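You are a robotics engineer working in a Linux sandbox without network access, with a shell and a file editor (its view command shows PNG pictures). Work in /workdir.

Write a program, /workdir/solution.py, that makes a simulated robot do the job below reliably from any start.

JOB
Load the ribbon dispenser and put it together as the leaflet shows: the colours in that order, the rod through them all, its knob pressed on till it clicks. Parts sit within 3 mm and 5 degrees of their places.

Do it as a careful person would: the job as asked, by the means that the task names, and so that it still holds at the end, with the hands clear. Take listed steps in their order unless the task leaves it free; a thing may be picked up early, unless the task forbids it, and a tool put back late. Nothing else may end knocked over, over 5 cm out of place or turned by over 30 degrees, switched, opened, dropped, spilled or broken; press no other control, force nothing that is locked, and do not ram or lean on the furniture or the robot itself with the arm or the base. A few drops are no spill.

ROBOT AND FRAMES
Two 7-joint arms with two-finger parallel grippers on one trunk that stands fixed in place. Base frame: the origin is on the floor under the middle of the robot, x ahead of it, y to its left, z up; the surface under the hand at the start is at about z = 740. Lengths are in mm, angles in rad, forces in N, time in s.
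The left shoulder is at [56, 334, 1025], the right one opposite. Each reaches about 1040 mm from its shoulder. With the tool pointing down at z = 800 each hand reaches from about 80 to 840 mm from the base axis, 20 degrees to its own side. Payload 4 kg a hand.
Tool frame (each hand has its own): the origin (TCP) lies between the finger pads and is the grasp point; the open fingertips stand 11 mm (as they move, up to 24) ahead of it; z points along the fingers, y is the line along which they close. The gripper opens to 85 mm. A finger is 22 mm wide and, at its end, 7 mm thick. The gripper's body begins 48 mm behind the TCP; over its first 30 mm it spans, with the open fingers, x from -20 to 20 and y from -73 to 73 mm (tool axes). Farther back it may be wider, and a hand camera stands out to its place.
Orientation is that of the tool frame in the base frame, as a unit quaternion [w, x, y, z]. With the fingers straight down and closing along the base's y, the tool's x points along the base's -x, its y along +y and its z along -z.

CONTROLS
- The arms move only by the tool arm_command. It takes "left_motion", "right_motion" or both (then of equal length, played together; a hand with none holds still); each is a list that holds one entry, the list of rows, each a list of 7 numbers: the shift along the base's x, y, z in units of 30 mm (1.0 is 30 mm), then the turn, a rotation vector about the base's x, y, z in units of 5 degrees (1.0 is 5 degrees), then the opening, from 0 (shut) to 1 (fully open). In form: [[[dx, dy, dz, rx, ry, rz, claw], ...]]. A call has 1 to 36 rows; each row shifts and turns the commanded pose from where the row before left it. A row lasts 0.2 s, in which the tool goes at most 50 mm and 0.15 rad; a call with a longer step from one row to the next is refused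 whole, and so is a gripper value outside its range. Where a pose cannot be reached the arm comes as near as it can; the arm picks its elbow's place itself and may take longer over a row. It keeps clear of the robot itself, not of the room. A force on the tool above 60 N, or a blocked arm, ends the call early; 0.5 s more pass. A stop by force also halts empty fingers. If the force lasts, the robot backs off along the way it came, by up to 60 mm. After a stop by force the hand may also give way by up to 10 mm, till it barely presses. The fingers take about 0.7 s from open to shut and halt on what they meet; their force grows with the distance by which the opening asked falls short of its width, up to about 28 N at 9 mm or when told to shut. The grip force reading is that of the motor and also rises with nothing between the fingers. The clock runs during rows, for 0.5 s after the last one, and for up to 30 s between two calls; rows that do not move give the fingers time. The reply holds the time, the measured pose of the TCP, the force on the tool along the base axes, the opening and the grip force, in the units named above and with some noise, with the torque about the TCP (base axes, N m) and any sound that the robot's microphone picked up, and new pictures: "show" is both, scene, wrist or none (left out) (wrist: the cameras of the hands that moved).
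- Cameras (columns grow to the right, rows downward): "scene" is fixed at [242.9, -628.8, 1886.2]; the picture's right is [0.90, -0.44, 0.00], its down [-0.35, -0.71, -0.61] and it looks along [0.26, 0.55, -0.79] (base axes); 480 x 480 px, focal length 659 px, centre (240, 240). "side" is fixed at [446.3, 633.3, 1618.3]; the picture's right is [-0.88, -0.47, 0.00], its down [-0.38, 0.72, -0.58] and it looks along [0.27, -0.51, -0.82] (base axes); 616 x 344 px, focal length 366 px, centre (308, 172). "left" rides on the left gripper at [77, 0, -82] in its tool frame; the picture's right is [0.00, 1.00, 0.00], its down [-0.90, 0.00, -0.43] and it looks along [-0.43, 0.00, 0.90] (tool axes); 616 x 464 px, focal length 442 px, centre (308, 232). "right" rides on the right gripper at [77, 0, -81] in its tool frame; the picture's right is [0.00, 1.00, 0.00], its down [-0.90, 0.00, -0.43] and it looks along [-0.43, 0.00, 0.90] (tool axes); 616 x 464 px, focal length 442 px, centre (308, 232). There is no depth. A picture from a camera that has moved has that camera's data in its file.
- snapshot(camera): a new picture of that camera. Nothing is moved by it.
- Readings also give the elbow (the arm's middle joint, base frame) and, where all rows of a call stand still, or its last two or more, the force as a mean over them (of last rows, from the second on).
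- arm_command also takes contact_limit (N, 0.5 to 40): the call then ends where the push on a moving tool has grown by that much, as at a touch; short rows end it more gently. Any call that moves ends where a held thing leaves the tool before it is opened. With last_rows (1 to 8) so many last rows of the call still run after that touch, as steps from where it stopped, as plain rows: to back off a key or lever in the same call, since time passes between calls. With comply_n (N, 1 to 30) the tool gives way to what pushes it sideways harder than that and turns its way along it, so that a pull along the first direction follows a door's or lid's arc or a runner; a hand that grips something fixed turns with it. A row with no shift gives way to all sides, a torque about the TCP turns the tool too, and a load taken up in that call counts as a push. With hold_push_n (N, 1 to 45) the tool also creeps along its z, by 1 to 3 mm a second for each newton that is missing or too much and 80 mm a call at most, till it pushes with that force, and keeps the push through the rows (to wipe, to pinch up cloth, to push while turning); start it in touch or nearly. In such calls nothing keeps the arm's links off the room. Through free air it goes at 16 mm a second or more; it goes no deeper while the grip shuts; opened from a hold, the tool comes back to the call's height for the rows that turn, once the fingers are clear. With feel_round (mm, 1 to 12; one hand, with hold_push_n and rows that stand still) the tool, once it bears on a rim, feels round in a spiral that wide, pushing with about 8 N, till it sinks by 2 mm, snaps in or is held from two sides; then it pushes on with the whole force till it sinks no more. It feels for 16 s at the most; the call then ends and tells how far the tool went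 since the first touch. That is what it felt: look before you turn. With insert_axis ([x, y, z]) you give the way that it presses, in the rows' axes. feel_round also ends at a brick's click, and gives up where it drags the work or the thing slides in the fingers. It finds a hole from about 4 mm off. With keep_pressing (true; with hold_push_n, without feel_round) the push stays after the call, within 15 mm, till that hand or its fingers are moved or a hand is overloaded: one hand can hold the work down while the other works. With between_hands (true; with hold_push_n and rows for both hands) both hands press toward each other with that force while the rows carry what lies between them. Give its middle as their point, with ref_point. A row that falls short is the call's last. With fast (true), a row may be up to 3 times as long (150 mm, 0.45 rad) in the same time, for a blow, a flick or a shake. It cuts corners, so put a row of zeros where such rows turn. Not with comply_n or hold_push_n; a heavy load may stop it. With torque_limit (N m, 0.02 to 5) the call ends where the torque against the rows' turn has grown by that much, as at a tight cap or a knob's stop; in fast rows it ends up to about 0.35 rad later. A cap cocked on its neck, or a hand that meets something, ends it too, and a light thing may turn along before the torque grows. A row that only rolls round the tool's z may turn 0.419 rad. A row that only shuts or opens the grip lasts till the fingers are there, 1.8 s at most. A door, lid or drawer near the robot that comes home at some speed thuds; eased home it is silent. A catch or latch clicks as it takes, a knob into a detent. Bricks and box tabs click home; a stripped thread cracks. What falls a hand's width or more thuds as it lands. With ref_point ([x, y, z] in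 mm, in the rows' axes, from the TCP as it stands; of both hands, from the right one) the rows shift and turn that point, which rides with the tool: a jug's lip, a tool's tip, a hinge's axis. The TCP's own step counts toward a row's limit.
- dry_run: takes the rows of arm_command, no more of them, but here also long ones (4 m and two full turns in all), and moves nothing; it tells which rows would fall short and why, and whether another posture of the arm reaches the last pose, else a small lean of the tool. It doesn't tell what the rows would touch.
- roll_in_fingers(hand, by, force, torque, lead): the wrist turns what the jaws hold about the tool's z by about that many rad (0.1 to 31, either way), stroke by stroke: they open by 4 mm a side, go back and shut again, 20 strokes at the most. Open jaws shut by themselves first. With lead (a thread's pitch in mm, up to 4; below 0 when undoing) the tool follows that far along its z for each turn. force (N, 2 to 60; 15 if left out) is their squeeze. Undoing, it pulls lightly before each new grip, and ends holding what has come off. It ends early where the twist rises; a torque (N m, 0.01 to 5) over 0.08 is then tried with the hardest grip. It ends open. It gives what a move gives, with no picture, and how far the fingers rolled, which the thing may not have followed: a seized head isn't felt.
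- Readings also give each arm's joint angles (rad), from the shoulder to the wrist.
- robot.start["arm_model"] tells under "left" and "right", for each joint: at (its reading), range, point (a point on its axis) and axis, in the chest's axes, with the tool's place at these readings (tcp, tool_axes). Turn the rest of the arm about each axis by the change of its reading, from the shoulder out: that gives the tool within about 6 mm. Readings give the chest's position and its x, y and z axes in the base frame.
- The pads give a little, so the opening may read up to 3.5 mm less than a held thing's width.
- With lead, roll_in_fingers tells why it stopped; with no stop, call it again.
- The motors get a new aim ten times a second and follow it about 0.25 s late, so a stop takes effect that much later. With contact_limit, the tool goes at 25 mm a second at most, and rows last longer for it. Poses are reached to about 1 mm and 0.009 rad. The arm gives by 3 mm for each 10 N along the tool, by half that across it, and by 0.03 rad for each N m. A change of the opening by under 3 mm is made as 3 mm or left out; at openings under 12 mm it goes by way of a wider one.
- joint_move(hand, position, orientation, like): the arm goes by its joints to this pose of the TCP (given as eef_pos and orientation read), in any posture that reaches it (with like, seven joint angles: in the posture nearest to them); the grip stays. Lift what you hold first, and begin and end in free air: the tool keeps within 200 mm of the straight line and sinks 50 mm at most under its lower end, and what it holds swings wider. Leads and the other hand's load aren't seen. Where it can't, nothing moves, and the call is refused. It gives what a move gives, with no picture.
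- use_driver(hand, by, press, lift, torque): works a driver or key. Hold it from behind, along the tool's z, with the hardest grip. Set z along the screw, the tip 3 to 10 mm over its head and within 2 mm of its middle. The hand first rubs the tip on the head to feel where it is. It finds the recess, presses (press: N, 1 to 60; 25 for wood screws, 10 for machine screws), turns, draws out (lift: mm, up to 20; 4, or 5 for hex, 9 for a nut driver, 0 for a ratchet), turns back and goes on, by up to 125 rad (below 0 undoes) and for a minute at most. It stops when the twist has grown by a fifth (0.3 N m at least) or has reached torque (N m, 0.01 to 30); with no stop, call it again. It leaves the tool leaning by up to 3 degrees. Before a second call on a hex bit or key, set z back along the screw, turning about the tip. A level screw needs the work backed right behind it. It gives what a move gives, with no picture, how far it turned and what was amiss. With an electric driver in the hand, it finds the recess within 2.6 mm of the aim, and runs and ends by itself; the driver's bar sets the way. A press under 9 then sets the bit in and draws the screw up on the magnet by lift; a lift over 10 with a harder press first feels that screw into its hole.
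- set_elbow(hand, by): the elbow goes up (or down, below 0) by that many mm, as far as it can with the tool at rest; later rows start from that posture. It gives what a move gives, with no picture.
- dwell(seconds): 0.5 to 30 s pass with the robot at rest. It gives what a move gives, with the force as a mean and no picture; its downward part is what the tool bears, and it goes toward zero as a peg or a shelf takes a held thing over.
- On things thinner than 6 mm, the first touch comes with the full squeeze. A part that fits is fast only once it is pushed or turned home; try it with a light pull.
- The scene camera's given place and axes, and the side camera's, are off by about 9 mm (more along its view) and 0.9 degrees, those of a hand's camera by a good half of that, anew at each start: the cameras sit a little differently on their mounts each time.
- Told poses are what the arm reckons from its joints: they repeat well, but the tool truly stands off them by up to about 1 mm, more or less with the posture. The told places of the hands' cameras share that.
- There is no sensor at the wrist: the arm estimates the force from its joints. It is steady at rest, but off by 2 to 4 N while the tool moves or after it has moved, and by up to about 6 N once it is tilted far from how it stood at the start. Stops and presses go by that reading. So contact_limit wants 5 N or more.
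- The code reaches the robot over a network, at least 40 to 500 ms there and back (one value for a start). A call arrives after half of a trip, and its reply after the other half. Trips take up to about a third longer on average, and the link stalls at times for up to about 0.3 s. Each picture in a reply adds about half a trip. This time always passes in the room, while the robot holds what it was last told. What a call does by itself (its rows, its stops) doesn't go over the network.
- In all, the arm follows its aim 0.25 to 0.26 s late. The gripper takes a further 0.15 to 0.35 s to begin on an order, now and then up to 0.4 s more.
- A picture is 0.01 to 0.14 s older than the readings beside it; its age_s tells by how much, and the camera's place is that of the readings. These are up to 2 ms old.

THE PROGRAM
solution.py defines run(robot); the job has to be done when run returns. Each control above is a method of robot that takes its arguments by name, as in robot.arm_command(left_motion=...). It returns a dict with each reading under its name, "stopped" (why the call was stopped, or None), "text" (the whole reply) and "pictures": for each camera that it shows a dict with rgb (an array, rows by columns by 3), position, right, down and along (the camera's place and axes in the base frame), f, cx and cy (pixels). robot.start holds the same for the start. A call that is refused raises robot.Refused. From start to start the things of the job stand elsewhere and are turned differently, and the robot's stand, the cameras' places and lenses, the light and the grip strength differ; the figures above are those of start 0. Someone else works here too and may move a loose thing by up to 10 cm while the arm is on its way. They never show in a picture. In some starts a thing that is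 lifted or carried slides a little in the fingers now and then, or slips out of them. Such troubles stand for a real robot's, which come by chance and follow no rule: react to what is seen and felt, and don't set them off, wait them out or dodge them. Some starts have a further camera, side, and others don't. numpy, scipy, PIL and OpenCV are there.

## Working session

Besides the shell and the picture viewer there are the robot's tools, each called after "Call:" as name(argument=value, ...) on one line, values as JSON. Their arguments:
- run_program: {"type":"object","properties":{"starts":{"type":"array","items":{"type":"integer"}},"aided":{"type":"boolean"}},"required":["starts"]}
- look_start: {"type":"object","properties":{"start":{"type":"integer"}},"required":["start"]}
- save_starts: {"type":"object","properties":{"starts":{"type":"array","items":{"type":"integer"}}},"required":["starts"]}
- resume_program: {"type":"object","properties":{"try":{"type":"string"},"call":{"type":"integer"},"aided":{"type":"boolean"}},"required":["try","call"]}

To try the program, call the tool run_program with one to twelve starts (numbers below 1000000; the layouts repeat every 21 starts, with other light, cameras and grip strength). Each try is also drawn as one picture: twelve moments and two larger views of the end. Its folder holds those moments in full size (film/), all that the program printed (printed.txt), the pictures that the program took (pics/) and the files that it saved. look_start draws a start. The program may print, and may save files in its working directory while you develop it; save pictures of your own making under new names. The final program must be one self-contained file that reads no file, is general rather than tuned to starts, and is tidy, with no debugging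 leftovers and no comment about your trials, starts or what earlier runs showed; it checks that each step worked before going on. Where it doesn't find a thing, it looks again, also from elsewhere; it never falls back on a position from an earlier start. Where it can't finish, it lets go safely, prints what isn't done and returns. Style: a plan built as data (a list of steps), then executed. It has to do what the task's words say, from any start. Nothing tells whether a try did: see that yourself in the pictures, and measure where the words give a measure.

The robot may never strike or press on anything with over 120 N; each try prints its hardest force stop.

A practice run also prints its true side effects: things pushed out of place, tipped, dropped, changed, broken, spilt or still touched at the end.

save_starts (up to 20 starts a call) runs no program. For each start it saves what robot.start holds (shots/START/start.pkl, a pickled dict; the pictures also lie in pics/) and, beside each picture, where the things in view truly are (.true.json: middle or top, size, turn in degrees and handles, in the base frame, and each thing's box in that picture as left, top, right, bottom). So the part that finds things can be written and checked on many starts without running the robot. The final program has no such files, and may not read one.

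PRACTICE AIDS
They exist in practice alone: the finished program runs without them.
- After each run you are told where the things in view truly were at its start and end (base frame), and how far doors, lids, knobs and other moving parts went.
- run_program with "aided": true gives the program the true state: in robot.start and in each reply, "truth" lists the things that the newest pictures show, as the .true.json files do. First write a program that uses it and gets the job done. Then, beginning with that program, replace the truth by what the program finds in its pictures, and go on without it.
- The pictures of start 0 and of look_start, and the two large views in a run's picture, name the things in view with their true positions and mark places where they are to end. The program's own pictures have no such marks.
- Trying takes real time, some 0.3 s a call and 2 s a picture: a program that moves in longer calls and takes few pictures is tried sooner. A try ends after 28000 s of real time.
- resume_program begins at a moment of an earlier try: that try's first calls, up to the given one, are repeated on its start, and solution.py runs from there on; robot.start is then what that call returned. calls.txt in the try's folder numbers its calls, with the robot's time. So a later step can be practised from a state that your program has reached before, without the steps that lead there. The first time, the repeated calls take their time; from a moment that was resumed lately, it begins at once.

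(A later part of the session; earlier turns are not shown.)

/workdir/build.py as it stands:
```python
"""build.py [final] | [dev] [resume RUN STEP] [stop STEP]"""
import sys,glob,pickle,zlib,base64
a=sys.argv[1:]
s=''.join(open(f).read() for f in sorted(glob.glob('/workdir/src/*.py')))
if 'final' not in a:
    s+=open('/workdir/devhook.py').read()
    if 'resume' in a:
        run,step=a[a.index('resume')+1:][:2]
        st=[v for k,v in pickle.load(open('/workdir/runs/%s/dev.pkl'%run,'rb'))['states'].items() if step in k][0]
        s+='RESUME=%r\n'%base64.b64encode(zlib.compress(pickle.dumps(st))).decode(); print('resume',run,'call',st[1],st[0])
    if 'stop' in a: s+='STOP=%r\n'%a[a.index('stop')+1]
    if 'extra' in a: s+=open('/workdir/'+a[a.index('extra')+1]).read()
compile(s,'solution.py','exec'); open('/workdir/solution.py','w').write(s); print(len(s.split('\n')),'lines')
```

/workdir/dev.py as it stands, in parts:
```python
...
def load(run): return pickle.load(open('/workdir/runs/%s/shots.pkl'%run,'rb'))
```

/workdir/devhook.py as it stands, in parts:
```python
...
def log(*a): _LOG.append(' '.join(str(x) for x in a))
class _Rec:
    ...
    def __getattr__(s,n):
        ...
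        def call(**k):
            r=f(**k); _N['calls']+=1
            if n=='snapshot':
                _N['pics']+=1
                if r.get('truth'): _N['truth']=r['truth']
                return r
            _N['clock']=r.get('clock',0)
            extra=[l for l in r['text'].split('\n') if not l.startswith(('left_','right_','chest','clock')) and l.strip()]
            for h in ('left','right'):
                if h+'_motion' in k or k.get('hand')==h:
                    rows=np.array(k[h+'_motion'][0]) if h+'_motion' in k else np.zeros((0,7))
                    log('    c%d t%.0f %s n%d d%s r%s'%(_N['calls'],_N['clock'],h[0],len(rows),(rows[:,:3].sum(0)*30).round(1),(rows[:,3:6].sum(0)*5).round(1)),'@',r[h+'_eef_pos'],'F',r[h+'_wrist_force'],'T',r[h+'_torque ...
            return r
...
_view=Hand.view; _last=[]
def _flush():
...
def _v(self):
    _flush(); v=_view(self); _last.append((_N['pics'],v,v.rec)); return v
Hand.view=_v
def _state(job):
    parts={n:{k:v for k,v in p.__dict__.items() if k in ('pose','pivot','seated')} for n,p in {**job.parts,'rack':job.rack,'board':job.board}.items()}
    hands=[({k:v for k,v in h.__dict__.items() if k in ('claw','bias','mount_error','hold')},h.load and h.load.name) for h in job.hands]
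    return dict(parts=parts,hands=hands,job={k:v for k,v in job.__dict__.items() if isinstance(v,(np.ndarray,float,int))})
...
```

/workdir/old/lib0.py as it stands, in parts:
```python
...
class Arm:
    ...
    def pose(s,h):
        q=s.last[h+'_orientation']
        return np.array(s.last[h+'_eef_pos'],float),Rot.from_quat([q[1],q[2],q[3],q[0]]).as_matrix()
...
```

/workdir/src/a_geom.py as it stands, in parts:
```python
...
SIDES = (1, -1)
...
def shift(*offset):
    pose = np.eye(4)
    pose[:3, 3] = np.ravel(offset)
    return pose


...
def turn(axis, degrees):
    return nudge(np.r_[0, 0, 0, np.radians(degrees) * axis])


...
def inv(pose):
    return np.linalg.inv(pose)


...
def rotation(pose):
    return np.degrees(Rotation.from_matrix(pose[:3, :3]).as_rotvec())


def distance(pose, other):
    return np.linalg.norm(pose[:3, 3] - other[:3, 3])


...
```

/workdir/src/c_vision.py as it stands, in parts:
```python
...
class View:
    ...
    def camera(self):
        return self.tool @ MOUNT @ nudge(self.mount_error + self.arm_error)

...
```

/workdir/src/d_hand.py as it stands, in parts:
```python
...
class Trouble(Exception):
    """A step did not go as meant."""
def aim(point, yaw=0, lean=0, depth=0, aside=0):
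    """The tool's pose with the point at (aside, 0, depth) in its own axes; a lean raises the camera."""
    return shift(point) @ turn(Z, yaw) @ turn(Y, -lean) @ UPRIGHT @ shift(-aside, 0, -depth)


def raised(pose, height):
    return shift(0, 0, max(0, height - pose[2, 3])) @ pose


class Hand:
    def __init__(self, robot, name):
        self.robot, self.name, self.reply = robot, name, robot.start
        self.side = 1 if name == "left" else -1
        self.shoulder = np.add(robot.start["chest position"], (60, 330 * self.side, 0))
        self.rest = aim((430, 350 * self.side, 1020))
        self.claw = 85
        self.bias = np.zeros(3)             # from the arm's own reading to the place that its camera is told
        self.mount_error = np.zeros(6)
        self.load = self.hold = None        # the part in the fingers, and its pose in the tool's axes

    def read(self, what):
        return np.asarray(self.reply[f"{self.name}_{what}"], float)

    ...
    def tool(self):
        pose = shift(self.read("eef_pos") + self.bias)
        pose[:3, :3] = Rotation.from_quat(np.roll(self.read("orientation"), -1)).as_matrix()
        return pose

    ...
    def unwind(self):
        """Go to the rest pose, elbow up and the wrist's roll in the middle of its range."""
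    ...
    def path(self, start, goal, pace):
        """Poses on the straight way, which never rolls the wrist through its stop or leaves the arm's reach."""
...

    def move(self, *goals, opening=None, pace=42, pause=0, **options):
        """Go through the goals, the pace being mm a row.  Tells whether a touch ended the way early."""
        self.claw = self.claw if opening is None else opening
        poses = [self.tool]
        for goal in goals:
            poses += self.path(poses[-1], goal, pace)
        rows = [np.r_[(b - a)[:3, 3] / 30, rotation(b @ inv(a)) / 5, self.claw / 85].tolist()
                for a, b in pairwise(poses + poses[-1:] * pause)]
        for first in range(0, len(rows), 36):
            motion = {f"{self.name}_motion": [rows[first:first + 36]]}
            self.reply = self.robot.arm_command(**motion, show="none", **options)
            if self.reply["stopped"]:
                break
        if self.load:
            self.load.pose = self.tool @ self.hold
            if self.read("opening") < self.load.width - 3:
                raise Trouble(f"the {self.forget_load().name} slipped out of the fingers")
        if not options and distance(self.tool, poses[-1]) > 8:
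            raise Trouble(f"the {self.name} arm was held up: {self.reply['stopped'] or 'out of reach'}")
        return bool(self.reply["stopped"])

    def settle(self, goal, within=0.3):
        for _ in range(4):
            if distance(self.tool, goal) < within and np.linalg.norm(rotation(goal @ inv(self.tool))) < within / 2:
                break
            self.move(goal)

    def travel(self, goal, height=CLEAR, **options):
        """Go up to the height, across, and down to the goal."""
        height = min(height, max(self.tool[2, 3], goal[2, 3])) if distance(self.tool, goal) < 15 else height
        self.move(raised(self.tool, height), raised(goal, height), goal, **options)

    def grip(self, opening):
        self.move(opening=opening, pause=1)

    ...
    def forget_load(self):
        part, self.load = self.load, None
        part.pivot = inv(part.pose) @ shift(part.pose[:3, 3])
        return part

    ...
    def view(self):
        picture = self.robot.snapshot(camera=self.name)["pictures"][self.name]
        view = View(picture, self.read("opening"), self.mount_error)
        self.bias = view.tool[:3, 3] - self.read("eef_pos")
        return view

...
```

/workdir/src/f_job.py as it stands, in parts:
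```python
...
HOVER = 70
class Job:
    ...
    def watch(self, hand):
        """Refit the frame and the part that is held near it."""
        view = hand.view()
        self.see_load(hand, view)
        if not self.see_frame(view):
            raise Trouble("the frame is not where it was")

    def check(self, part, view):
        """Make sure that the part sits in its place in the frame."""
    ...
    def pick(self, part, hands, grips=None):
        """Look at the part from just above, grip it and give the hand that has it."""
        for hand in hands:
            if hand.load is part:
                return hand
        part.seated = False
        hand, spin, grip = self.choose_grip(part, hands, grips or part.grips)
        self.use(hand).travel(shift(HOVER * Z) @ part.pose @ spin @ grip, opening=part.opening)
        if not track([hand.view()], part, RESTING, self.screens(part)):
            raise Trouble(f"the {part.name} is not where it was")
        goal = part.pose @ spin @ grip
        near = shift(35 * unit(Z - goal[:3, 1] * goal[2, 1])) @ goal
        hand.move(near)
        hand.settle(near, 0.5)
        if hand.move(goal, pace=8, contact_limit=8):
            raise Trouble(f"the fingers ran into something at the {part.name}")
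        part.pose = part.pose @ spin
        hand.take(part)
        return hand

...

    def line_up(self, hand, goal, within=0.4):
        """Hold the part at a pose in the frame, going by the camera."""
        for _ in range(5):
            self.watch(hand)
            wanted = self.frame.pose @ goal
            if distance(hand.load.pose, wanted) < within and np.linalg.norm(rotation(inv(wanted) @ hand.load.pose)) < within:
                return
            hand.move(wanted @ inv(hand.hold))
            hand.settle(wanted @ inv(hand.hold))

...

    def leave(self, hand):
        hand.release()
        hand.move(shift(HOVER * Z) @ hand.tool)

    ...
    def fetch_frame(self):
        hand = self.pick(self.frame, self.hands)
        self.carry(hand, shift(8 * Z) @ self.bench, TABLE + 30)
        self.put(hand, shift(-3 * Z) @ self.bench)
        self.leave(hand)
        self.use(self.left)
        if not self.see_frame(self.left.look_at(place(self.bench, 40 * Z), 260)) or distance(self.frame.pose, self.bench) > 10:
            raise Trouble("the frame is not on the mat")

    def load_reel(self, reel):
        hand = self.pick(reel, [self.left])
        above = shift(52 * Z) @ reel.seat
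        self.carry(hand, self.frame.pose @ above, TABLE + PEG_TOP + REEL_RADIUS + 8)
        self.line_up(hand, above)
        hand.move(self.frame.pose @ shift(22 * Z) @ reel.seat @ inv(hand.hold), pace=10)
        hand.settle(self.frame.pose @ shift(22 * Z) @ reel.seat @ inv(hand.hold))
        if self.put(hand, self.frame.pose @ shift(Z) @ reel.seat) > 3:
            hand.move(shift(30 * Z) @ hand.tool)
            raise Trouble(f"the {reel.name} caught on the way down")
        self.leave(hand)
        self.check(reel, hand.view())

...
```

```bash
cd /workdir; ls runs/007_start1 | tr '\n' ' ' | cut -c1-300; L=runs/007_start1/log.txt; sed -n '/== stand/,/== load the orange/p' $L | cut -c1-190; echo ...; tail -32 $L | head -20| cut -c1-220
```

```text
calls.txt dev.pkl f001.jpg f002.jpg f003.jpg f004.jpg f005.jpg f006.jpg f007.jpg f008.jpg f009.jpg f010.jpg f011.jpg f012.jpg f013.jpg f014.jpg f015.jpg f016.jpg f017.jpg f018.jpg f019.jpg f020.jpg f021.jpg f022.jpg f023.jpg f024.jpg f025.jpg f026.jpg f027.jpg f028.jpg f029.jpg f030.jpg f031.jpg f03
== stand the frame on the mat (call 15, t46)
    c16 t59 l n10 d[  80.   -61.2 -204.2] r[  4.7  16.2 -33.7] @ [693.8, -11.0, 850.8] F [0.0, 1.0, -0.4] T [0.01, 0.12, -0.09] o 24.8  ["left joints allow a turn about the tool's z of: [3.3
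  fit p6 frame OK m0.80 n648 [696.25 -12.13 739.45  -0.01  -0.02 -33.57] moved [-0.77 -0.69 -0.79 -0.   -0.02  0.01]
    c18 t60 l n1 d[ -1.2   0.1 -36.8] r[ 0.2 -0.3  0. ] @ [692.5, -10.7, 813.1] F [0.3, 0.9, -0.6] T [-0.07, 0.21, -0.15] o 25.3  ["left joints allow a turn about the tool's z of: [3.316, -3
    c19 t61 l n1 d[ 0.1 -0.2  0.9] r[ 0.   0.1 -0. ] @ [692.6, -11.0, 814.8] F [-0.3, 1.2, -0.5] T [-0.06, 0.05, -0.12] o 25.3  ["left joints allow a turn about the tool's z of: [3.316, -3.3
    c20 t62 l n1 d[-0.   0.1 -0.8] r[ 0.1  0.1 -0. ] @ [692.3, -11.4, 813.5] F [-0.6, 1.9, -0.2] T [-0.05, 0.03, -0.13] o 25.3  ["left joints allow a turn about the tool's z of: [3.316, -3.3
    c21 t63 l n1 d[0.3 0.5 0.5] r[-0.4  0.  -0. ] @ [692.8, -10.8, 814.9] F [-1.1, 1.8, -1.2] T [-0.22, -0.23, -0.08] o 25.3  ["left joints allow a turn about the tool's z of: [3.316, -3.316
    c22 t64 l n1 d[-0.2 -0.1 -0.9] r[ 0.2 -0.3  0. ] @ [692.5, -11.2, 813.9] F [-1.0, 1.5, -1.1] T [-0.06, -0.17, -0.17] o 25.3  ["left joints allow a turn about the tool's z of: [3.316, -3.
    c23 t66 l n5 d[  0.1   0.3 -34.9] r[ 0.2  0.2 -0. ] @ [692.6, -10.4, 778.3] F [0.8, -0.7, -0.1] T [0.18, 0.2, 0.07] o 25.3 {'contact_limit': 8} ["left joints allow a turn about the tool'
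    c24 t67 l n1 d[0. 0. 0.] r[-0. -0.  0.] @ [692.6, -10.4, 778.7] F [-0.1, 0.2, 0.6] T [0.03, 0.12, 0.03] o 14.5  ["left joints allow a turn about the tool's z of: [3.316, -3.316]"]
    c25 t68 l n3 d[ 0.  -0.  30.6] r[-0. -0.  0.] @ [692.2, -10.5, 809.1] F [-1.5, 1.0, -2.9] T [-0.01, 0.06, -0.17] o 14.5  ["left joints allow a turn about the tool's z of: [3.316, -3.316]
    c26 t71 l n8 d[-196.7   10.3  -21.8] r[ 0.  -0.1 33.6] @ [495.6, 0.4, 787.1] F [-0.7, 1.1, -4.5] T [0.0, 0.06, -0.1] o 14.5  ["left joints allow a turn about the tool's z of: [4.538, -3.
    c27 t72 l n3 d[ -0.1  -0.6 -10.8] r[0.2 0.  0.3] @ [496.4, -0.3, 778.6] F [0.3, 1.6, 0.3] T [-0.18, 0.2, 0.04] o 14.5 {'contact_limit': 7} ["left joints allow a turn about the tool's z o
    c28 t74 l n1 d[0. 0. 0.] r[ 0. -0. -0.] @ [496.0, -0.2, 778.8] F [-0.6, 1.2, -0.5] T [0.0, -0.08, -0.06] o 25.3  ["left joints allow a turn about the tool's z of: [4.538, -3.142]"]
    c29 t75 l n2 d[ 0.  0. 70.] r[-0.  0. -0.] @ [495.8, -0.6, 846.5] F [-0.3, 1.7, -1.9] T [-0.05, -0.06, -0.09] o 25.3  ["left joints allow a turn about the tool's z of: [4.538, -3.142]"]
    c30 t76 l n5 d[-50.6  -0.1  87.2] r[ -0.3 -17.1  -0.3] @ [444.8, -0.2, 933.4] F [-1.2, 0.9, -1.4] T [0.11, -0.13, -0.1] o 85.1  ["left joints allow a turn about the tool's z of: [4.887, 
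  fit p7 frame OK m0.93 n992 [500.96   0.37 740.16   0.    -0.02  -0.24] moved [-0.1   0.54  0.16  0.   -0.02  0.  ]
== load the red reel (call 31, t76)
    c32 t82 l n18 d[274.4 300.9 -78.5] r[-14.9  17.7  80. ] @ [720.9, 300.6, 854.4] F [0.1, -0.4, -0.6] T [0.11, 0.09, 0.04] o 70.4  ["left joints allow a turn about the tool's z of: [4.712,
  fit p8 red reel OK m0.83 n341 [718.16 302.05 776.5   -0.    -0.05 -10.02] moved [-1.69  0.79 -0.33 -0.    0.    0.1 ]
    c34 t83 l n1 d[ -3.3   1.5 -34.3] r[-0.2 -0.2  0.1] @ [716.9, 301.9, 819.8] F [0.2, 1.0, 0.9] T [-0.19, 0.07, -0.06] o 70.4  ["left joints allow a turn about the tool's z of: [4.887, -1.
    c35 t84 l n1 d[0.7 0.2 0.3] r[0.2 0.  0.1] @ [718.2, 302.3, 820.1] F [0.3, 2.3, 0.7] T [-0.31, 0.19, 0.06] o 70.4  ["left joints allow a turn about the tool's z of: [4.887, -1.92]"]
    c36 t85 l n1 d[-0.6 -0.2 -0. ] r[-0.2 -0.  -0.2] @ [717.1, 301.4, 820.1] F [-0.4, 2.1, 0.5] T [-0.27, 0.0, -0.04] o 70.4  ["left joints allow a turn about the tool's z of: [4.887, -1.92]
    c37 t86 l n1 d[ 0.5  0.7 -0. ] r[-0.1  0.  -0.2] @ [717.8, 302.9, 820.3] F [-0.8, 1.8, 0.3] T [-0.23, -0.21, -0.02] o 70.4  ["left joints allow a turn about the tool's z of: [4.887, -1.9
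    c38 t87 l n1 d[-0.2 -0.8 -0.2] r[-0.1  0.   0.3] @ [718.1, 301.7, 820.3] F [-0.6, 1.7, 0.6] T [-0.21, -0.03, -0.03] o 70.4  ["left joints allow a turn about the tool's z of: [4.887, -1.9
    c39 t89 l n5 d[ -0.5   0.4 -35.2] r[-0.1  0.   0.3] @ [716.7, 301.7, 784.5] F [0.1, 1.7, 0.8] T [-0.09, 0.17, 0.06] o 70.4 {'contact_limit': 8} ["left joints allow a turn about the tool'
    c40 t90 l n1 d[0. 0. 0.] r[-0.  0. -0.] @ [717.3, 302.1, 785.5] F [1.5, 1.8, 0.8] T [-0.23, 0.41, 0.01] o 57.5  ["left joints allow a turn about the tool's z of: [4.887, -1.92]"]
    c41 t92 l n6 d[-0.   0.  84.2] r[-0.  0.  0.] @ [717.3, 302.4, 869.2] F [-0.1, 1.6, -1.4] T [-0.12, 0.1, -0.18] o 57.5  ["left joints allow a turn about the tool's z of: [4.712, -1.92]"]
    c42 t95 l n12 d[-216.9 -217.   -27. ] r[-0.1  0.1  9.8] @ [500.7, 85.7, 842.2] F [-0.4, 0.5, -0.1] T [-0.03, 0.1, 0.02] o 57.5  ["left joints allow a turn about the tool's z of: [5.934, 
  fit p9 red reel OK m0.84 n328 [501.18  85.78 832.47   0.1    0.01  -0.55] moved [-0.24 -0.43 -0.92  0.18 -0.    0.01]
  fit p9 frame OK m0.74 n297 [500.4    0.46 739.09  -0.    -0.02  -0.18] moved [-0.56  0.09 -0.91 -0.   -0.02  0.06]
    c44 t97 l n1 d[-0.5 -0.3 -0.4] r[-0.1 -0.1  0.3] @ [499.6, 85.3, 840.9] F [-0.1, 0.0, -0.2] T [0.09, 0.17, -0.03] o 57.5  ["left joints allow a turn about the tool's z of: [5.934, -1.745
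    c45 t98 l n1 d[0.6 0.1 0.9] r[-0.1 -0.1 -0.1] @ [500.6, 85.8, 842.1] F [-0.8, 0.1, 0.0] T [-0.04, 0.05, -0.01] o 57.5  ["left joints allow a turn about the tool's z of: [5.934, -1.745]"]
    c46 t99 l n1 d[-0.4 -0.4 -0.3] r[-0.1 -0.1 -0.1] @ [499.6, 85.2, 841.9] F [-1.0, -0.2, 0.0] T [0.05, 0.02, -0.02] o 57.5  ["left joints allow a turn about the tool's z of: [5.934, -1.745
    c47 t99 l n1 d[ 0.6  0.2 -0.1] r[-0.1 -0.1 -0.1] @ [501.4, 84.9, 842.1] F [-0.3, 0.2, -1.0] T [0.07, 0.08, -0.18] o 57.5  ["left joints allow a turn about the tool's z of: [5.934, -1.745
    c48 t100 l n1 d[-1.2  0.5 -0.3] r[0.3 0.2 0.3] @ [499.9, 85.6, 841.7] F [-0.5, 0.3, -0.8] T [0.14, 0.04, -0.05] o 57.5  ["left joints allow a turn about the tool's z of: [5.934, -1.745]"
  fit p10 red reel OK m0.85 n326 [500.35  85.73 831.44   0.24  -0.02  -0.06] moved [-0.03  0.01 -0.01  0.06  0.    0.  ]
  fit p10 frame OK m0.74 n302 [500.57   0.09 738.95  -0.    -0.01  -0.15] moved [ 0.17 -0.37 -1.05 -0.   -0.01  0.03]
    c50 t102 l n1 d[ 0.4 -0.6  0.5] r[-0.3 -0.1 -0.1] @ [499.9, 85.4, 841.2] F [-0.9, 0.3, 0.1] T [0.06, 0.02, -0.1] o 57.5  ["left joints allow a turn about the tool's z of: [5.934, -1.745]
    c51 t103 l n1 d[ 0.4 -0.4  1. ] r[ 0.3  0.2 -0.1] @ [500.0, 84.2, 842.6] F [-0.2, 0.2, 0.4] T [0.15, 0.14, -0.01] o 57.5  ["left joints allow a turn about the tool's z of: [5.934, -1.745
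    c52 t104 l n1 d[ 0.3  0.8 -0.4] r[-0.2  0.  -0.1] @ [500.8, 85.8, 842.5] F [-0.7, -0.2, 0.4] T [0.03, 0.06, -0.08] o 57.5  ["left joints allow a turn about the tool's z of: [5.934, -1.74
    c53 t104 l n1 d[-0.5 -0.8 -0.3] r[0.3 0.1 0.4] @ [500.2, 84.5, 842.7] F [-0.4, 0.3, 0.4] T [0.01, 0.01, -0.11] o 57.5  ["left joints allow a turn about the tool's z of: [5.934, -1.745]"]
    c54 t105 l n1 d[ 0.1  0.5 -0.5] r[-0.2  0.  -0.1] @ [499.8, 85.4, 841.4] F [0.1, 0.0, 0.1] T [0.08, 0.14, 0.09] o 57.5  ["left joints allow a turn about the tool's z of: [5.934, -1.745]"
  fit p11 red reel OK m0.85 n326 [500.36  85.48 831.98   0.17  -0.01  -0.04] moved [-0.   -0.01  0.01 -0.05 -0.    0.  ]
  fit p11 frame OK m0.76 n302 [500.4    0.52 739.21   0.01  -0.02  -0.18] moved [-0.17  0.43 -0.79  0.01 -0.02 -0.03]
    c56 t107 l n3 d[  0.3   0.1 -29.8] r[-0.1 -0.1 -0.1] @ [500.8, 85.4, 811.9] F [0.2, 0.9, 0.7] T [-0.12, 0.1, 0.07] o 57.5  ["left joints allow a turn about the tool's z of: [5.934, -1.74
    c57 t108 l n1 d[-0.7  0.1 -0.3] r[ 0.2 -0.1 -0.1] @ [499.7, 85.1, 812.1] F [-0.2, 0.6, 0.8] T [-0.01, 0.1, -0.13] o 57.5  ["left joints allow a turn about the tool's z of: [5.934, -1.745
    c58 t109 l n1 d[ 0.4  0.4 -0.5] r[-0.3 -0.2  0.3] @ [500.5, 86.0, 811.0] F [-0.5, 0.7, 0.5] T [0.0, 0.02, 0.06] o 57.5  ["left joints allow a turn about the tool's z of: [5.934, -1.745]"
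    c59 t110 l n1 d[-0.4 -0.5  0.6] r[ 0.2 -0.1 -0.1] @ [499.9, 85.1, 812.1] F [-0.4, 0.9, 0.2] T [-0.04, 0.19, -0.01] o 57.5  ["left joints allow a turn about the tool's z of: [5.934, -1.74
    c60 t110 l n1 d[ 0.2  0.4 -0.5] r[ 0.2  0.1 -0.1] @ [499.5, 85.7, 811.1] F [0.1, 0.6, -0.3] T [0.09, 0.1, -0.04] o 57.5  ["left joints allow a turn about the tool's z of: [5.934, -1.745]
    c61 t112 l n6 d[  0.6  -0.2 -20.5] r[-0.4  0.3  0.3] @ [500.7, 86.0, 790.4] F [0.7, 0.2, -0.8] T [0.05, 0.19, 0.06] o 57.5 {'contact_limit': 7} ["left joints allow a turn about the tool'
    c62 t113 l n1 d[0. 0. 0.] r[-0.  0.  0.] @ [500.7, 86.1, 790.8] F [0.2, 0.4, -1.1] T [0.01, 0.13, 0.02] o 70.4  ["left joints allow a turn about the tool's z of: [5.934, -1.745]"]
    c63 t115 l n2 d[ 0.  0. 70.] r[-0. -0. -0.] @ [500.7, 85.1, 861.8] F [-1.5, 1.2, -1.0] T [-0.11, -0.09, -0.04] o 70.4  ["left joints allow a turn about the tool's z of: [5.934, -1.745]"]
  fit p12 frame OK m0.88 n567 [500.55   0.6  738.44   0.11  -0.03  -0.11] moved [ 0.15  0.08 -1.56  0.11 -0.03  0.07]
  fit p12 red reel OK m0.77 n173 [501.44  85.45 779.66  -0.52  -0.03   0.39] moved [ 0.74 -0.06  0.05 -0.63  0.    0.5 ]
== load the orange reel (call 64, t115)
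...
    c284 t346 l n1 d[ 0.5  0.8 -0.5] r[-0.  -0.1 -0.1] @ [499.3, -84.7, 842.6] F [-0.4, -1.7, 0.5] T [0.32, 0.03, 0.03] o 57.5  ["left joints allow a turn about the tool's z of: [5.934, -1.222]"]
    c285 t347 l n1 d[ 0.4 -0.4  0.4] r[-0.3  0.5  0.3] @ [500.2, -85.2, 842.8] F [-0.6, -0.8, -0.9] T [0.15, 0.03, -0.04] o 57.5  ["left joints allow a turn about the tool's z of: [5.934, -1.222]"]
    c286 t348 l n1 d[-0.5  0.1  0.2] r[-0.  -0.1 -0.1] @ [499.3, -85.1, 843.1] F [0.5, -0.8, -0.8] T [0.21, 0.21, -0.04] o 57.5  ["left joints allow a turn about the tool's z of: [5.934, -1.222]"]
    c287 t349 l n1 d[ 0.4  0.  -0.1] r[ 0.4  0.  -0.1] @ [500.0, -85.3, 842.6] F [0.3, -0.4, -0.7] T [0.14, 0.16, -0.1] o 57.5  ["left joints allow a turn about the tool's z of: [5.934, -1.222]"]
  fit p45 purple reel OK m0.87 n329 [500.37 -84.88 832.3    0.1    0.01  -0.03] moved [ 0.    0.01  0.01 -0.01  0.    0.  ]
  fit p45 frame OK m0.79 n223 [500.14  -0.09 739.71   0.01  -0.    -0.15] moved [-0.09 -0.09 -0.29  0.01 -0.    0.01]
    c289 t350 l n1 d[-0.5 -0.2  0.4] r[-0.  -0.1 -0. ] @ [499.9, -85.1, 843.7] F [0.1, 0.0, -0.2] T [0.05, 0.1, -0.18] o 57.5  ["left joints allow a turn about the tool's z of: [5.934, -1.222]"]
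    c290 t351 l n1 d[-0.4 -0.4 -0.7] r[-0.  -0.1 -0. ] @ [498.9, -85.7, 842.7] F [-0.2, -0.4, -0.3] T [0.15, 0.11, -0.12] o 57.5  ["left joints allow a turn about the tool's z of: [5.934, -1.222]"]
    c291 t352 l n1 d[0.6 0.2 0.3] r[-0.  -0.1 -0. ] @ [499.0, -85.6, 842.7] F [-0.2, -0.4, -0.3] T [0.15, 0.14, -0.1] o 57.5  ["left joints allow a turn about the tool's z of: [5.934, -1.222]"]
    c292 t353 l n1 d[0.5 0.1 0.3] r[-0.  -0.1 -0. ] @ [499.7, -85.2, 843.7] F [-0.3, -1.3, -0.4] T [0.29, 0.15, -0.1] o 57.5  ["left joints allow a turn about the tool's z of: [5.934, -1.222]"]
    c293 t354 l n1 d[-0.2 -0.3 -0.7] r[-0.2  0.4  0.4] @ [500.0, -85.9, 842.6] F [0.0, -1.1, -0.5] T [0.26, 0.06, -0.16] o 57.5  ["left joints allow a turn about the tool's z of: [5.934, -1.222]"]
    c294 t355 l n3 d[ -0.5   0.4 -29.6] r[ 0.4  0.1 -0. ] @ [498.7, -85.4, 812.6] F [0.1, -0.8, -1.7] T [0.15, 0.08, 0.05] o 57.5  ["left joints allow a turn about the tool's z of: [5.934, -1.222]"]
    c295 t356 l n1 d[ 0.8 -0.1  0.4] r[-0.  -0.1 -0.2] @ [500.1, -85.0, 813.3] F [-0.2, -0.6, -1.5] T [0.1, 0.01, -0.03] o 57.5  ["left joints allow a turn about the tool's z of: [5.934, -1.222]"]
    c296 t356 l n1 d[-0.6 -0.5 -0.3] r[-0.  0. -0.] @ [499.3, -86.3, 813.0] F [-0.2, 0.0, -1.9] T [0.12, 0.11, -0.06] o 57.5  ["left joints allow a turn about the tool's z of: [5.934, -1.222]"]
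    c297 t357 l n1 d[ 0.2  0.8 -0. ] r[-0.  0. -0.] @ [500.1, -84.9, 812.7] F [-0.6, -0.6, -2.0] T [0.07, 0.04, -0.05] o 57.5  ["left joints allow a turn about the tool's z of: [5.934, -1.222]"]
    c298 t358 l n1 d[-0.6 -0.6  0.3] r[-0.  -0.1 -0.2] @ [499.2, -85.5, 813.0] F [0.1, -0.1, -1.6] T [0.17, 0.17, -0.11] o 57.5  ["left joints allow a turn about the tool's z of: [5.934, -1.222]"]
    c299 t360 l n6 d[  0.3   0.  -21. ] r[-0.1 -0.   0.4] @ [499.5, -85.6, 806.0] F [0.0, 0.7, -0.2] T [-0.03, 0.1, 0.01] o 57.5 {'contact_limit': 7} ["left joints allow a turn about the tool's z of: [5.934, -1.222]", "s
    c300 t360 l n1 d[ 0.  0. 30.] r[-0. -0.  0.] @ [499.3, -85.8, 835.6] F [-0.3, 0.9, -1.3] T [0.05, -0.01, -0.03] o 57.5  ["left joints allow a turn about the tool's z of: [5.934, -1.222]"]
!! TROUBLE the purple reel caught on the way down
Traceback (most recent call last):
```

```bash
cd /workdir; sed -i "s/('left_','right_','chest','clock'))/('left','right','chest','clock'))/" devhook.py
cat > x1.py <<'E'
def run(robot):
    h=Hand(robot,'left'); h.unwind(); h.move(aim((500,0,900),90)); h.move(aim((500,0,850),90))
    def cmd(rows,**k):
        h.reply=robot.arm_command(left_motion=[[[float(v) for v in (*(np.array(r[:3])/30),*(np.array((list(r[3:])+[0,0,0])[:3])/5),1)] for r in rows]],show='none',**k)
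        return np.r_[h.tool[:3,3]-(500,0,850),rotation(h.tool@inv(aim((500,0,850),90)))]
    def test(name,f,n=8):
        E=np.array([f(i) for i in range(n)]); print(name,'mean',E.mean(0),'sd',E.std(0)); return E
    z=(0,0,0)
    print(test('zero',lambda i:cmd([z]))[:,:3].round(1).tolist())
    def dw(i): h.reply=robot.dwell(seconds=0.5); return np.r_[h.tool[:3,3]-(500,0,850),rotation(h.tool@inv(aim((500,0,850),90)))]
    print(test('dwell',dw)[:,:3].round(1).tolist())
    test('zero x6',lambda i:cmd([z]*6))
    test('updown20',lambda i:cmd([(0,0,20),z,(0,0,-20)]))
    test('slowdown',lambda i:cmd([(0,0,8),z]+[(0,0,-1)]*8))
    test('slowx',lambda i:cmd([(4,0,0),z]+[(-.5,0,0)]*8))
    print(test('creep x .2',lambda i:cmd([(.2,0,0)]),12)[:,:3].round(1).tolist())
E
python build.py extra x1.py
```

```text
1061 lines
```

Call:
run_program(starts=[1])

```text
start 1: the program ran to its end; ended at 107 s after 63 calls; force stops 0; side effects: none; picture: runs/008_start1/film.png
truly, at the start (base frame, mm): dispenser frame middle [695.0, -12.0, 782.0], turned -124.0 degrees; ribbon reel middle [717.0, 301.0, 777.0], turned 170.0 degrees; ribbon reel middle [615.0, 253.0, 777.0], turned 170.0 degrees; ribbon reel middle [706.0, 237.0, 777.0], turned 170.0 degrees; ribbon reel middle [638.0, 381.0, 777.0], turned 170.0 degrees; ribbon reel middle [729.0, 365.0, 777.0], turned 170.0 degrees; ribbon reel middle [627.0, 317.0, 777.0], turned 170.0 degrees; back panel middle [799.0, 286.0, 781.0], turned -100.0 degrees; notched guide middle [705.0, -325.0, 766.0], turned -90.0 degrees; reel rod middle [656.0, -325.0, 764.0], turned 0.0 degrees; dispenser lid middle [788.0, -325.0, 773.0], turned -90.0 degrees; end knob middle [605.0, -325.0, 759.0], turned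 180.0 degrees; rod board middle [710.0, -325.0, 752.0], turned -90.0 degrees; reel rack middle [700.0, 304.0, 752.0], turned -100.0 degrees
truly, at the end (base frame, mm): dispenser frame middle [695.0, -12.0, 782.0], turned -124.0 degrees; ribbon reel middle [717.0, 301.0, 777.0], turned 170.0 degrees; ribbon reel middle [615.0, 253.0, 777.0], turned 170.0 degrees; ribbon reel middle [706.0, 237.0, 777.0], turned 170.0 degrees; ribbon reel middle [638.0, 381.0, 777.0], turned 170.0 degrees; ribbon reel middle [729.0, 365.0, 777.0], turned 170.0 degrees; ribbon reel middle [627.0, 317.0, 777.0], turned 170.0 degrees; back panel middle [799.0, 286.0, 781.0], turned -100.0 degrees; notched guide middle [705.0, -325.0, 766.0], turned -90.0 degrees; reel rod middle [656.0, -325.0, 764.0], turned 0.0 degrees; dispenser lid middle [788.0, -325.0, 773.0], turned -90.0 degrees; end knob middle [605.0, -325.0, 759.0], turned 180.0 degrees; rod board middle [710.0, -325.0, 752.0], turned -90.0 degrees; reel rack middle [700.0, 304.0, 752.0], turned -100.0 degrees
zero mean [-1.08 -0.03 -1.18 -0.08 -0.24  0.16] sd [0.04 0.07 0.04 0.   0.   0.  ]
[[-1.0, -0.2, -1.1], [-1.1, 0.0, -1.2], [-1.0, 0.0, -1.1], [-1.1, 0.0, -1.2], [-1.1, 0.0, -1.2], [-1.1, 0.0, -1.2], [-1.1, 0.0, -1.2], [-1.1, 0.0, -1.2]]
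dwell mean [-1.06  0.   -1.2  -0.08 -0.24  0.16] sd [0.05 0.   0.   0.   0.   0.  ]
[[-1.1, 0.0, -1.2], [-1.1, 0.0, -1.2], [-1.0, 0.0, -1.2], [-1.0, 0.0, -1.2], [-1.0, 0.0, -1.2], [-1.1, 0.0, -1.2], [-1.1, 0.0, -1.2], [-1.1, 0.0, -1.2]]
zero x6 mean [-1.08  0.   -1.2  -0.08 -0.24  0.16] sd [0.04 0.   0.   0.   0.   0.  ]
updown20 mean [-0.76 -0.6  -1.   -0.08 -0.24  0.16] sd [0.22 0.23 0.24 0.   0.   0.  ]
slowdown mean [-0.53 -0.26 -1.06 -0.08 -0.24  0.16] sd [0.12 0.09 0.18 0.   0.   0.  ]
slowx mean [-0.31 -0.49 -1.21 -0.08 -0.24  0.16] sd [0.26 0.15 0.11 0.   0.   0.  ]
creep x .2 mean [ 0.63 -0.03 -1.1  -0.08 -0.24  0.16] sd [0.77 0.16 0.24 0.   0.   0.  ]
[[-0.5, -0.3, -1.3], [-0.4, -0.3, -1.3], [0.4, 0.2, -1.2], [0.3, 0.1, -1.2], [0.3, 0.0, -1.2], [0.3, 0.0, -1.2], [0.3, 0.1, -1.2], [1.0, 0.0, -1.4], [0.9, -0.2, -0.9], [0.9, -0.2, -1.0], [2.1, 0.1, -0.6], [2.0, 0.1, -0.7]]
```

```bash
cd /workdir; cat > x1.py <<'E'
def run(robot):
    h=Hand(robot,'left'); h.unwind(); 
    A=[h.rest.copy()]
    def cmd(rows,**k):
        rows=[np.r_[r,0,0,0][:6] for r in rows]
        for r in rows: A[0]=shift(A[0][:3,3]+r[:3])@turn(r[3:],1)@shift(-A[0][:3,3])@A[0]
        h.reply=robot.arm_command(left_motion=[[[float(v) for v in (*(r[:3]/30),*(r[3:]/5),1)] for r in rows]],show='none',**k)
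        return np.r_[h.tool[:3,3]-A[0][:3,3],rotation(h.tool@inv(A[0]))]
    out=[]
    def test(name,f,n=20):
        E=np.array([f(i) for i in range(n)]); out.append((name,E)); return E
    cmd([(7,-35,-15,0,0,7)]*10)
    z=(0,0,0); s=lambda i:(-1)**i
    test('z1',lambda i:cmd([(0,0,-1)]))
    test('z.3',lambda i:cmd([(0,0,.3)]))
    test('z6',lambda i:cmd([(0,0,6*s(i))]))
    test('z6c',lambda i:cmd([(0,0,2*s(i))]*3,contact_limit=7))
    test('z40',lambda i:cmd([(0,0,40*s(i))]))
    test('x2',lambda i:cmd([(2*s(i),0,0)]))
    test('rz2',lambda i:cmd([(0,0,0,0,0,2*s(i))]))
    test('rz.05',lambda i:cmd([(0,0,0,0,0,.05)]))
    test('rz.4',lambda i:cmd([(0,0,0,0,0,.4*s(i))]))
    test('z6+tiny',lambda i:cmd([(0,0,6*s(i),0,0,.01*s(i))]))
    _p.dump(out,open('out.pkl','wb'))
E
python build.py extra x1.py
```

```text
1069 lines
```

Call:
run_program(starts=[1])

```text
start 1: the program ran to its end; ended at 192 s after 202 calls; force stops 0; side effects: none; picture: runs/009_start1/film.png
truly, at the start (base frame, mm): dispenser frame middle [695.0, -12.0, 782.0], turned -124.0 degrees; ribbon reel middle [717.0, 301.0, 777.0], turned 170.0 degrees; ribbon reel middle [615.0, 253.0, 777.0], turned 170.0 degrees; ribbon reel middle [706.0, 237.0, 777.0], turned 170.0 degrees; ribbon reel middle [638.0, 381.0, 777.0], turned 170.0 degrees; ribbon reel middle [729.0, 365.0, 777.0], turned 170.0 degrees; ribbon reel middle [627.0, 317.0, 777.0], turned 170.0 degrees; back panel middle [799.0, 286.0, 781.0], turned -100.0 degrees; notched guide middle [705.0, -325.0, 766.0], turned -90.0 degrees; reel rod middle [656.0, -325.0, 764.0], turned 0.0 degrees; dispenser lid middle [788.0, -325.0, 773.0], turned -90.0 degrees; end knob middle [605.0, -325.0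, 759.0], turned 180.0 degrees; rod board middle [710.0, -325.0, 752.0], turned -90.0 degrees; reel rack middle [700.0, 304.0, 752.0], turned -100.0 degrees
truly, at the end (base frame, mm): dispenser frame middle [695.0, -12.0, 782.0], turned -124.0 degrees; ribbon reel middle [717.0, 301.0, 777.0], turned 170.0 degrees; ribbon reel middle [615.0, 253.0, 777.0], turned 170.0 degrees; ribbon reel middle [706.0, 237.0, 777.0], turned 170.0 degrees; ribbon reel middle [638.0, 381.0, 777.0], turned 170.0 degrees; ribbon reel middle [729.0, 365.0, 777.0], turned 170.0 degrees; ribbon reel middle [627.0, 317.0, 777.0], turned 170.0 degrees; back panel middle [799.0, 286.0, 781.0], turned -100.0 degrees; notched guide middle [705.0, -325.0, 766.0], turned -90.0 degrees; reel rod middle [656.0, -325.0, 764.0], turned 0.0 degrees; dispenser lid middle [788.0, -325.0, 773.0], turned -90.0 degrees; end knob middle [605.0, -325.0, 759.0], turned 180.0 degrees; rod board middle [710.0, -325.0, 752.0], turned -90.0 degrees; reel rack middle [700.0, 304.0, 752.0], turned -100.0 degrees
```

```bash
cd /workdir; python - <<'E'
import pickle,numpy as np,cv2
np.set_printoptions(suppress=True,linewidth=220,precision=2)
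O=pickle.load(open('runs/009_start1/out.pkl','rb'))
for n,E in O: print(n,'mean',E.mean(0),'sd',E.std(0),'max',abs(E-E.mean(0)).max(0))
D=dict(O)
for n,c in (('z1',[0,2]),('z.3',[0,2]),('z6',[0,2]),('rz2',[3,5]),('rz.05',[0,3,5]),('rz.4',[3,5])):
    for k in c: print(n,k,' '.join('%.2f'%v if k>2 else '%.1f'%v for v in D[n][:,k]))
E
```

```text
z1 mean [-0.32 -0.05  0.07 -0.08 -0.2  -0.2 ] sd [0.18 0.11 0.28 0.05 0.03 0.  ] max [0.38 0.25 0.53 0.05 0.04 0.  ]
z.3 mean [-0.09 -0.06 -0.06 -0.12 -0.23 -0.2 ] sd [0.09 0.05 0.33 0.   0.   0.  ] max [0.11 0.06 0.56 0.   0.   0.  ]
z6 mean [-0.11 -0.01  0.02 -0.08 -0.2  -0.2 ] sd [0.23 0.28 0.42 0.05 0.03 0.  ] max [0.61 0.71 0.68 0.05 0.04 0.  ]
z6c mean [-0.16 -0.09 -0.03 -0.08 -0.19 -0.2 ] sd [0.25 0.26 0.46 0.05 0.03 0.  ] max [0.66 0.69 0.74 0.05 0.03 0.  ]
z40 mean [-0.05  0.03 -0.36 -0.07 -0.23 -0.22] sd [0.35 0.37 0.27 0.04 0.06 0.03] max [0.85 0.67 0.57 0.05 0.09 0.05]
x2 mean [-0.09 -0.01 -0.75 -0.09 -0.2  -0.2 ] sd [0.26 0.38 0.18 0.04 0.03 0.  ] max [0.59 0.69 0.35 0.06 0.04 0.  ]
rz2 mean [-0.07 -0.1  -0.72 -0.04 -0.12 -0.06] sd [0.15 0.17 0.24 0.03 0.06 0.1 ] max [0.27 0.3  0.48 0.06 0.12 0.17]
rz.05 mean [-0.19  0.01 -0.6  -0.   -0.02 -0.1 ] sd [0.02 0.03 0.03 0.01 0.05 0.14] max [0.09 0.09 0.1  0.03 0.14 0.23]
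rz.4 mean [-0.25  0.07 -0.42  0.    0.    0.01] sd [0.06 0.14 0.45 0.   0.   0.07] max [0.14 0.28 0.72 0.   0.   0.13]
z6+tiny mean [-0.01 -0.09  0.27  0.    0.02  0.03] sd [0.21 0.21 0.27 0.01 0.06 0.  ] max [0.59 0.39 0.53 0.02 0.14 0.01]
z1 0 -0.4 -0.3 -0.2 -0.2 -0.6 -0.4 -0.5 -0.4 -0.7 -0.7 -0.2 -0.1 -0.2 -0.1 -0.3 -0.2 -0.2 -0.2 -0.4 -0.1
z1 2 0.4 0.3 0.4 0.1 0.2 0.1 -0.2 0.0 -0.3 -0.2 0.4 0.3 0.0 -0.1 -0.2 -0.4 -0.3 0.0 0.6 0.4
z.3 0 -0.1 -0.1 -0.1 0.0 0.0 0.0 0.0 0.0 0.0 -0.1 0.0 0.0 0.0 -0.2 -0.2 -0.2 -0.1 -0.2 -0.2 -0.2
z.3 2 0.0 -0.2 -0.5 0.3 -0.1 -0.4 0.2 -0.1 -0.4 0.5 0.2 -0.1 -0.4 0.2 -0.2 -0.6 0.4 -0.1 -0.4 0.5
z6 0 0.0 -0.1 -0.1 -0.3 0.5 -0.1 -0.1 -0.4 0.2 -0.1 0.0 -0.4 0.1 -0.5 0.0 -0.4 0.0 -0.2 -0.2 0.0
z6 2 0.0 -0.2 0.0 0.3 0.2 -0.4 0.1 -0.4 0.5 0.2 -0.1 -0.5 0.7 0.0 0.4 -0.6 0.6 -0.5 0.7 -0.6
rz2 3 -0.03 -0.03 -0.03 -0.03 -0.03 -0.03 -0.03 -0.03 -0.03 -0.03 -0.03 -0.09 -0.09 -0.03 -0.03 0.00 -0.09 0.00 -0.09 0.00
rz2 5 -0.23 0.05 0.02 0.05 -0.14 0.05 -0.14 0.05 -0.14 -0.11 -0.23 0.05 -0.14 -0.11 -0.14 0.05 0.02 0.05 -0.07 -0.11
rz.05 0 -0.1 -0.2 -0.2 -0.2 -0.2 -0.2 -0.2 -0.2 -0.2 -0.2 -0.2 -0.2 -0.2 -0.2 -0.2 -0.2 -0.2 -0.2 -0.2 -0.2
rz.05 3 -0.03 0.00 0.00 0.00 -0.03 0.00 0.00 0.00 0.00 0.00 0.00 0.00 0.00 0.00 0.00 0.00 0.00 0.00 0.00 0.00
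rz.05 5 -0.16 -0.21 -0.26 -0.31 0.12 0.07 0.02 -0.03 -0.08 -0.13 -0.18 -0.23 -0.28 -0.33 0.13 0.08 0.03 -0.02 -0.07 -0.12
rz.4 3 0.00 0.00 0.00 0.00 0.00 0.00 0.00 0.00 0.00 0.00 0.00 0.00 0.00 0.00 0.00 0.00 0.00 0.00 0.00 0.00
rz.4 5 -0.04 -0.12 0.05 -0.12 0.05 -0.12 0.05 -0.12 0.05 0.04 0.05 0.04 0.05 0.04 0.05 0.04 0.05 0.04 0.05 0.04
```

```bash
cd /workdir
python - <<'E'
import re
s=open('src/d_hand.py').read()
s=s.replace("""        self.claw = 85
""","""        self.aim, self.claw = self.rest, 85     # the pose and the opening last asked for
""")
s=s.replace("""        self.bias = np.zeros(3)             # from the arm's own reading to the place that its camera is told
""","""        self.bias = np.zeros(3)                 # from the arm's own reading to the place told for its camera
""").replace("""        self.load = self.hold = None        # the""","""        self.load = self.hold = None            # the""")
a=s.index("    def move(self"); b=s.index("    def travel(")
s=s[:a]+'''    def move(self, *goals, opening=None, pace=42, pause=0, pressing=False, **options):
        """Go through the goals, the pace being mm a row.  Tells whether a touch ended the way early."""
        self.claw = self.claw if opening is None else opening
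        poses = [self.aim]
        for goal in goals:
            poses += self.path(poses[-1], goal, pace)
        rows = [np.r_[(b - a)[:3, 3] / 30, rotation(b @ inv(a)) / 5, self.claw / 85].tolist()
                for a, b in pairwise(poses + poses[-1:] * pause)]
        for first in range(0, len(rows), 36):
            motion = {f"{self.name}_motion": [rows[first:first + 36]]}
            self.reply = self.robot.arm_command(**motion, show="none", **options)
            if self.reply["stopped"]:
                break
        stopped = self.reply["stopped"]
        self.aim = self.tool if stopped else poses[-1] if pressing else self.within_play(poses[-1])
        if self.load:
            self.load.pose = self.tool @ self.hold
            if self.read("opening") < self.load.width - 3:
                raise Trouble(f"the {self.forget_load().name} slipped out of the fingers")
        if not (options or pressing) and distance(self.tool, poses[-1]) > 8:
            raise Trouble(f"the {self.name} arm was held up: {stopped or 'out of reach'}")
        return bool(stopped)

    def within_play(self, pose):
        """The pose, brought as near to the measured one as the arm follows its aim."""
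        tool = self.tool
        return (shift(tool[:3, 3] + np.clip((pose - tool)[:3, 3], -0.8, 0.8))
                @ turn(np.clip(rotation(pose @ inv(tool)), -0.33, 0.33), 1) @ shift(-tool[:3, 3]) @ tool)

'''+s[b:]
s=s.replace("""        height = min(height, max(self.tool[2, 3], goal[2, 3])) if distance(self.tool, goal) < 15 else height
        self.move(raised(self.tool, height), raised(goal, height), goal, **options)""","""        self.move(raised(self.aim, height), raised(goal, height), goal, **options)""")
s=s.replace("""        self.move(opening=opening, pause=1)""","""        self.move(opening=opening, pause=1, pressing=True)""")
s=s.replace("""        self.bias = view.tool[:3, 3] - self.read("eef_pos")
""","""        change = (view.tool - self.tool)[:3, 3]
        self.bias, self.aim = self.bias + change, shift(change) @ self.aim
""")
open('src/d_hand.py','w').write(s)

s=open('src/f_job.py').read()
s=s.replace("""        hand.move(near)
        hand.settle(near, 0.5)
""","""        hand.move(near)
""")
a=s.index("    def line_up("); b=s.index("    def leave(")
s=s[:a]+'''    def line_up(self, hand, goal):
        """Hold the part at a pose in the frame, going by the camera."""
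        for _ in range(3):
            self.watch(hand)
            before = hand.aim
            hand.move(self.frame.pose @ goal @ inv(hand.hold), pace=10)
            if distance(before, hand.aim) < 2 and np.linalg.norm(rotation(inv(before) @ hand.aim)) < 1:
                return

    def put(self, hand, goal, pace=4):
        """Move the held part to the goal, or till it touches; gives what is left of the way."""
        hand.move(goal @ inv(hand.hold), pace=pace, contact_limit=7)
        return distance(hand.load.pose, goal)

    def ease_in(self, hand, goal, sways, short=2.5):
        """Lower the held part to the goal.  Where it catches, sway it under a light push till it drops in."""
        for size in (1.2, 2, 3):
            if self.put(hand, goal) < short:
                return
            pushed = shift(-1.6 * Z) @ hand.aim
            hand.move(pushed, *[sway @ pushed for sway in sways(size)], pushed, pace=0.6, pressing=True)
        if self.put(hand, goal) >= short:
            hand.move(shift(25 * Z) @ hand.aim)
            raise Trouble(f"the {hand.load.name} caught on the way down")

'''+s[b:]
s=s.replace("hand.move(shift(HOVER * Z) @ hand.tool)","hand.move(shift(HOVER * Z) @ hand.aim)")
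a=s.index("        hand.move(self.frame.pose @ shift(22"); b=s.index("        self.leave(hand)\n        self.check(reel")
s=s[:a]+'''        along = self.frame.pose[:3, 1]
        self.ease_in(hand, self.frame.pose @ shift(Z) @ reel.seat, lambda size: [shift(side * size * along) for side in SIDES])
'''+s[b:]
open('src/f_job.py','w').write(s)
s=open('devhook.py').read()
s=s.replace("_flush(); v=_view(self);","_flush(); v=_view(self); log('  view p%d'%_N['pics'],self.name[0],'bias',self.bias,'off aim',np.r_[(v.tool-self.aim)[:3,3],rotation(v.tool@inv(self.aim))]);")
s=s.replace("('claw','bias',","('aim','claw','bias',")
open('devhook.py','w').write(s)
E
python build.py
```

```text
1053 lines
```

Call:
run_program(starts=[1])

```text
start 1: the program ran to its end; ended at 241 s after 128 calls; force stops 0; side effects: ribbon rod is still touched; picture: runs/010_start1/film.png
truly, at the start (base frame, mm): dispenser frame middle [695.0, -12.0, 782.0], turned -124.0 degrees; ribbon reel middle [717.0, 301.0, 777.0], turned 170.0 degrees; ribbon reel middle [615.0, 253.0, 777.0], turned 170.0 degrees; ribbon reel middle [706.0, 237.0, 777.0], turned 170.0 degrees; ribbon reel middle [638.0, 381.0, 777.0], turned 170.0 degrees; ribbon reel middle [729.0, 365.0, 777.0], turned 170.0 degrees; ribbon reel middle [627.0, 317.0, 777.0], turned 170.0 degrees; back panel middle [799.0, 286.0, 781.0], turned -100.0 degrees; notched guide middle [705.0, -325.0, 766.0], turned -90.0 degrees; reel rod middle [656.0, -325.0, 764.0], turned 0.0 degrees; dispenser lid middle [788.0, -325.0, 773.0], turned -90.0 degrees; end knob middle [605.0, -325.0, 759.0], turned 180.0 degrees; rod board middle [710.0, -325.0, 752.0], turned -90.0 degrees; reel rack middle [700.0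, 304.0, 752.0], turned -100.0 degrees
truly, at the end (base frame, mm): dispenser frame middle [499.0, -7.0, 782.0], turned -90.0 degrees; ribbon reel middle [498.0, 78.0, 781.0], turned -179.0 degrees; ribbon reel middle [498.0, 45.0, 781.0], turned 1.0 degrees; ribbon reel middle [499.0, 10.0, 781.0], turned -180.0 degrees; ribbon reel middle [499.0, -24.0, 781.0], turned -180.0 degrees; ribbon reel middle [498.0, -58.0, 781.0], turned 0.0 degrees; ribbon reel middle [499.0, -91.0, 781.0], turned -180.0 degrees; back panel middle [799.0, 286.0, 781.0], turned -100.0 degrees; notched guide middle [705.0, -325.0, 766.0], turned -90.0 degrees; reel rod middle [500.0, -261.0, 781.0], turned 0.0 degrees; dispenser lid middle [788.0, -325.0, 773.0], turned -90.0 degrees; end knob middle [606.0, -325.0, 759.0], turned 0.0 degrees; rod board middle [710.0, -325.0, 752.0], turned -90.0 degrees; reel rack middle [701.0, 304.0, 752.0], turned -100.0 degrees
[p29 c128] thread the rod: the frame is not where it was
EXC Trouble('the frame is not where it was')
calls 128 pics 29 clock 241 real 252
```

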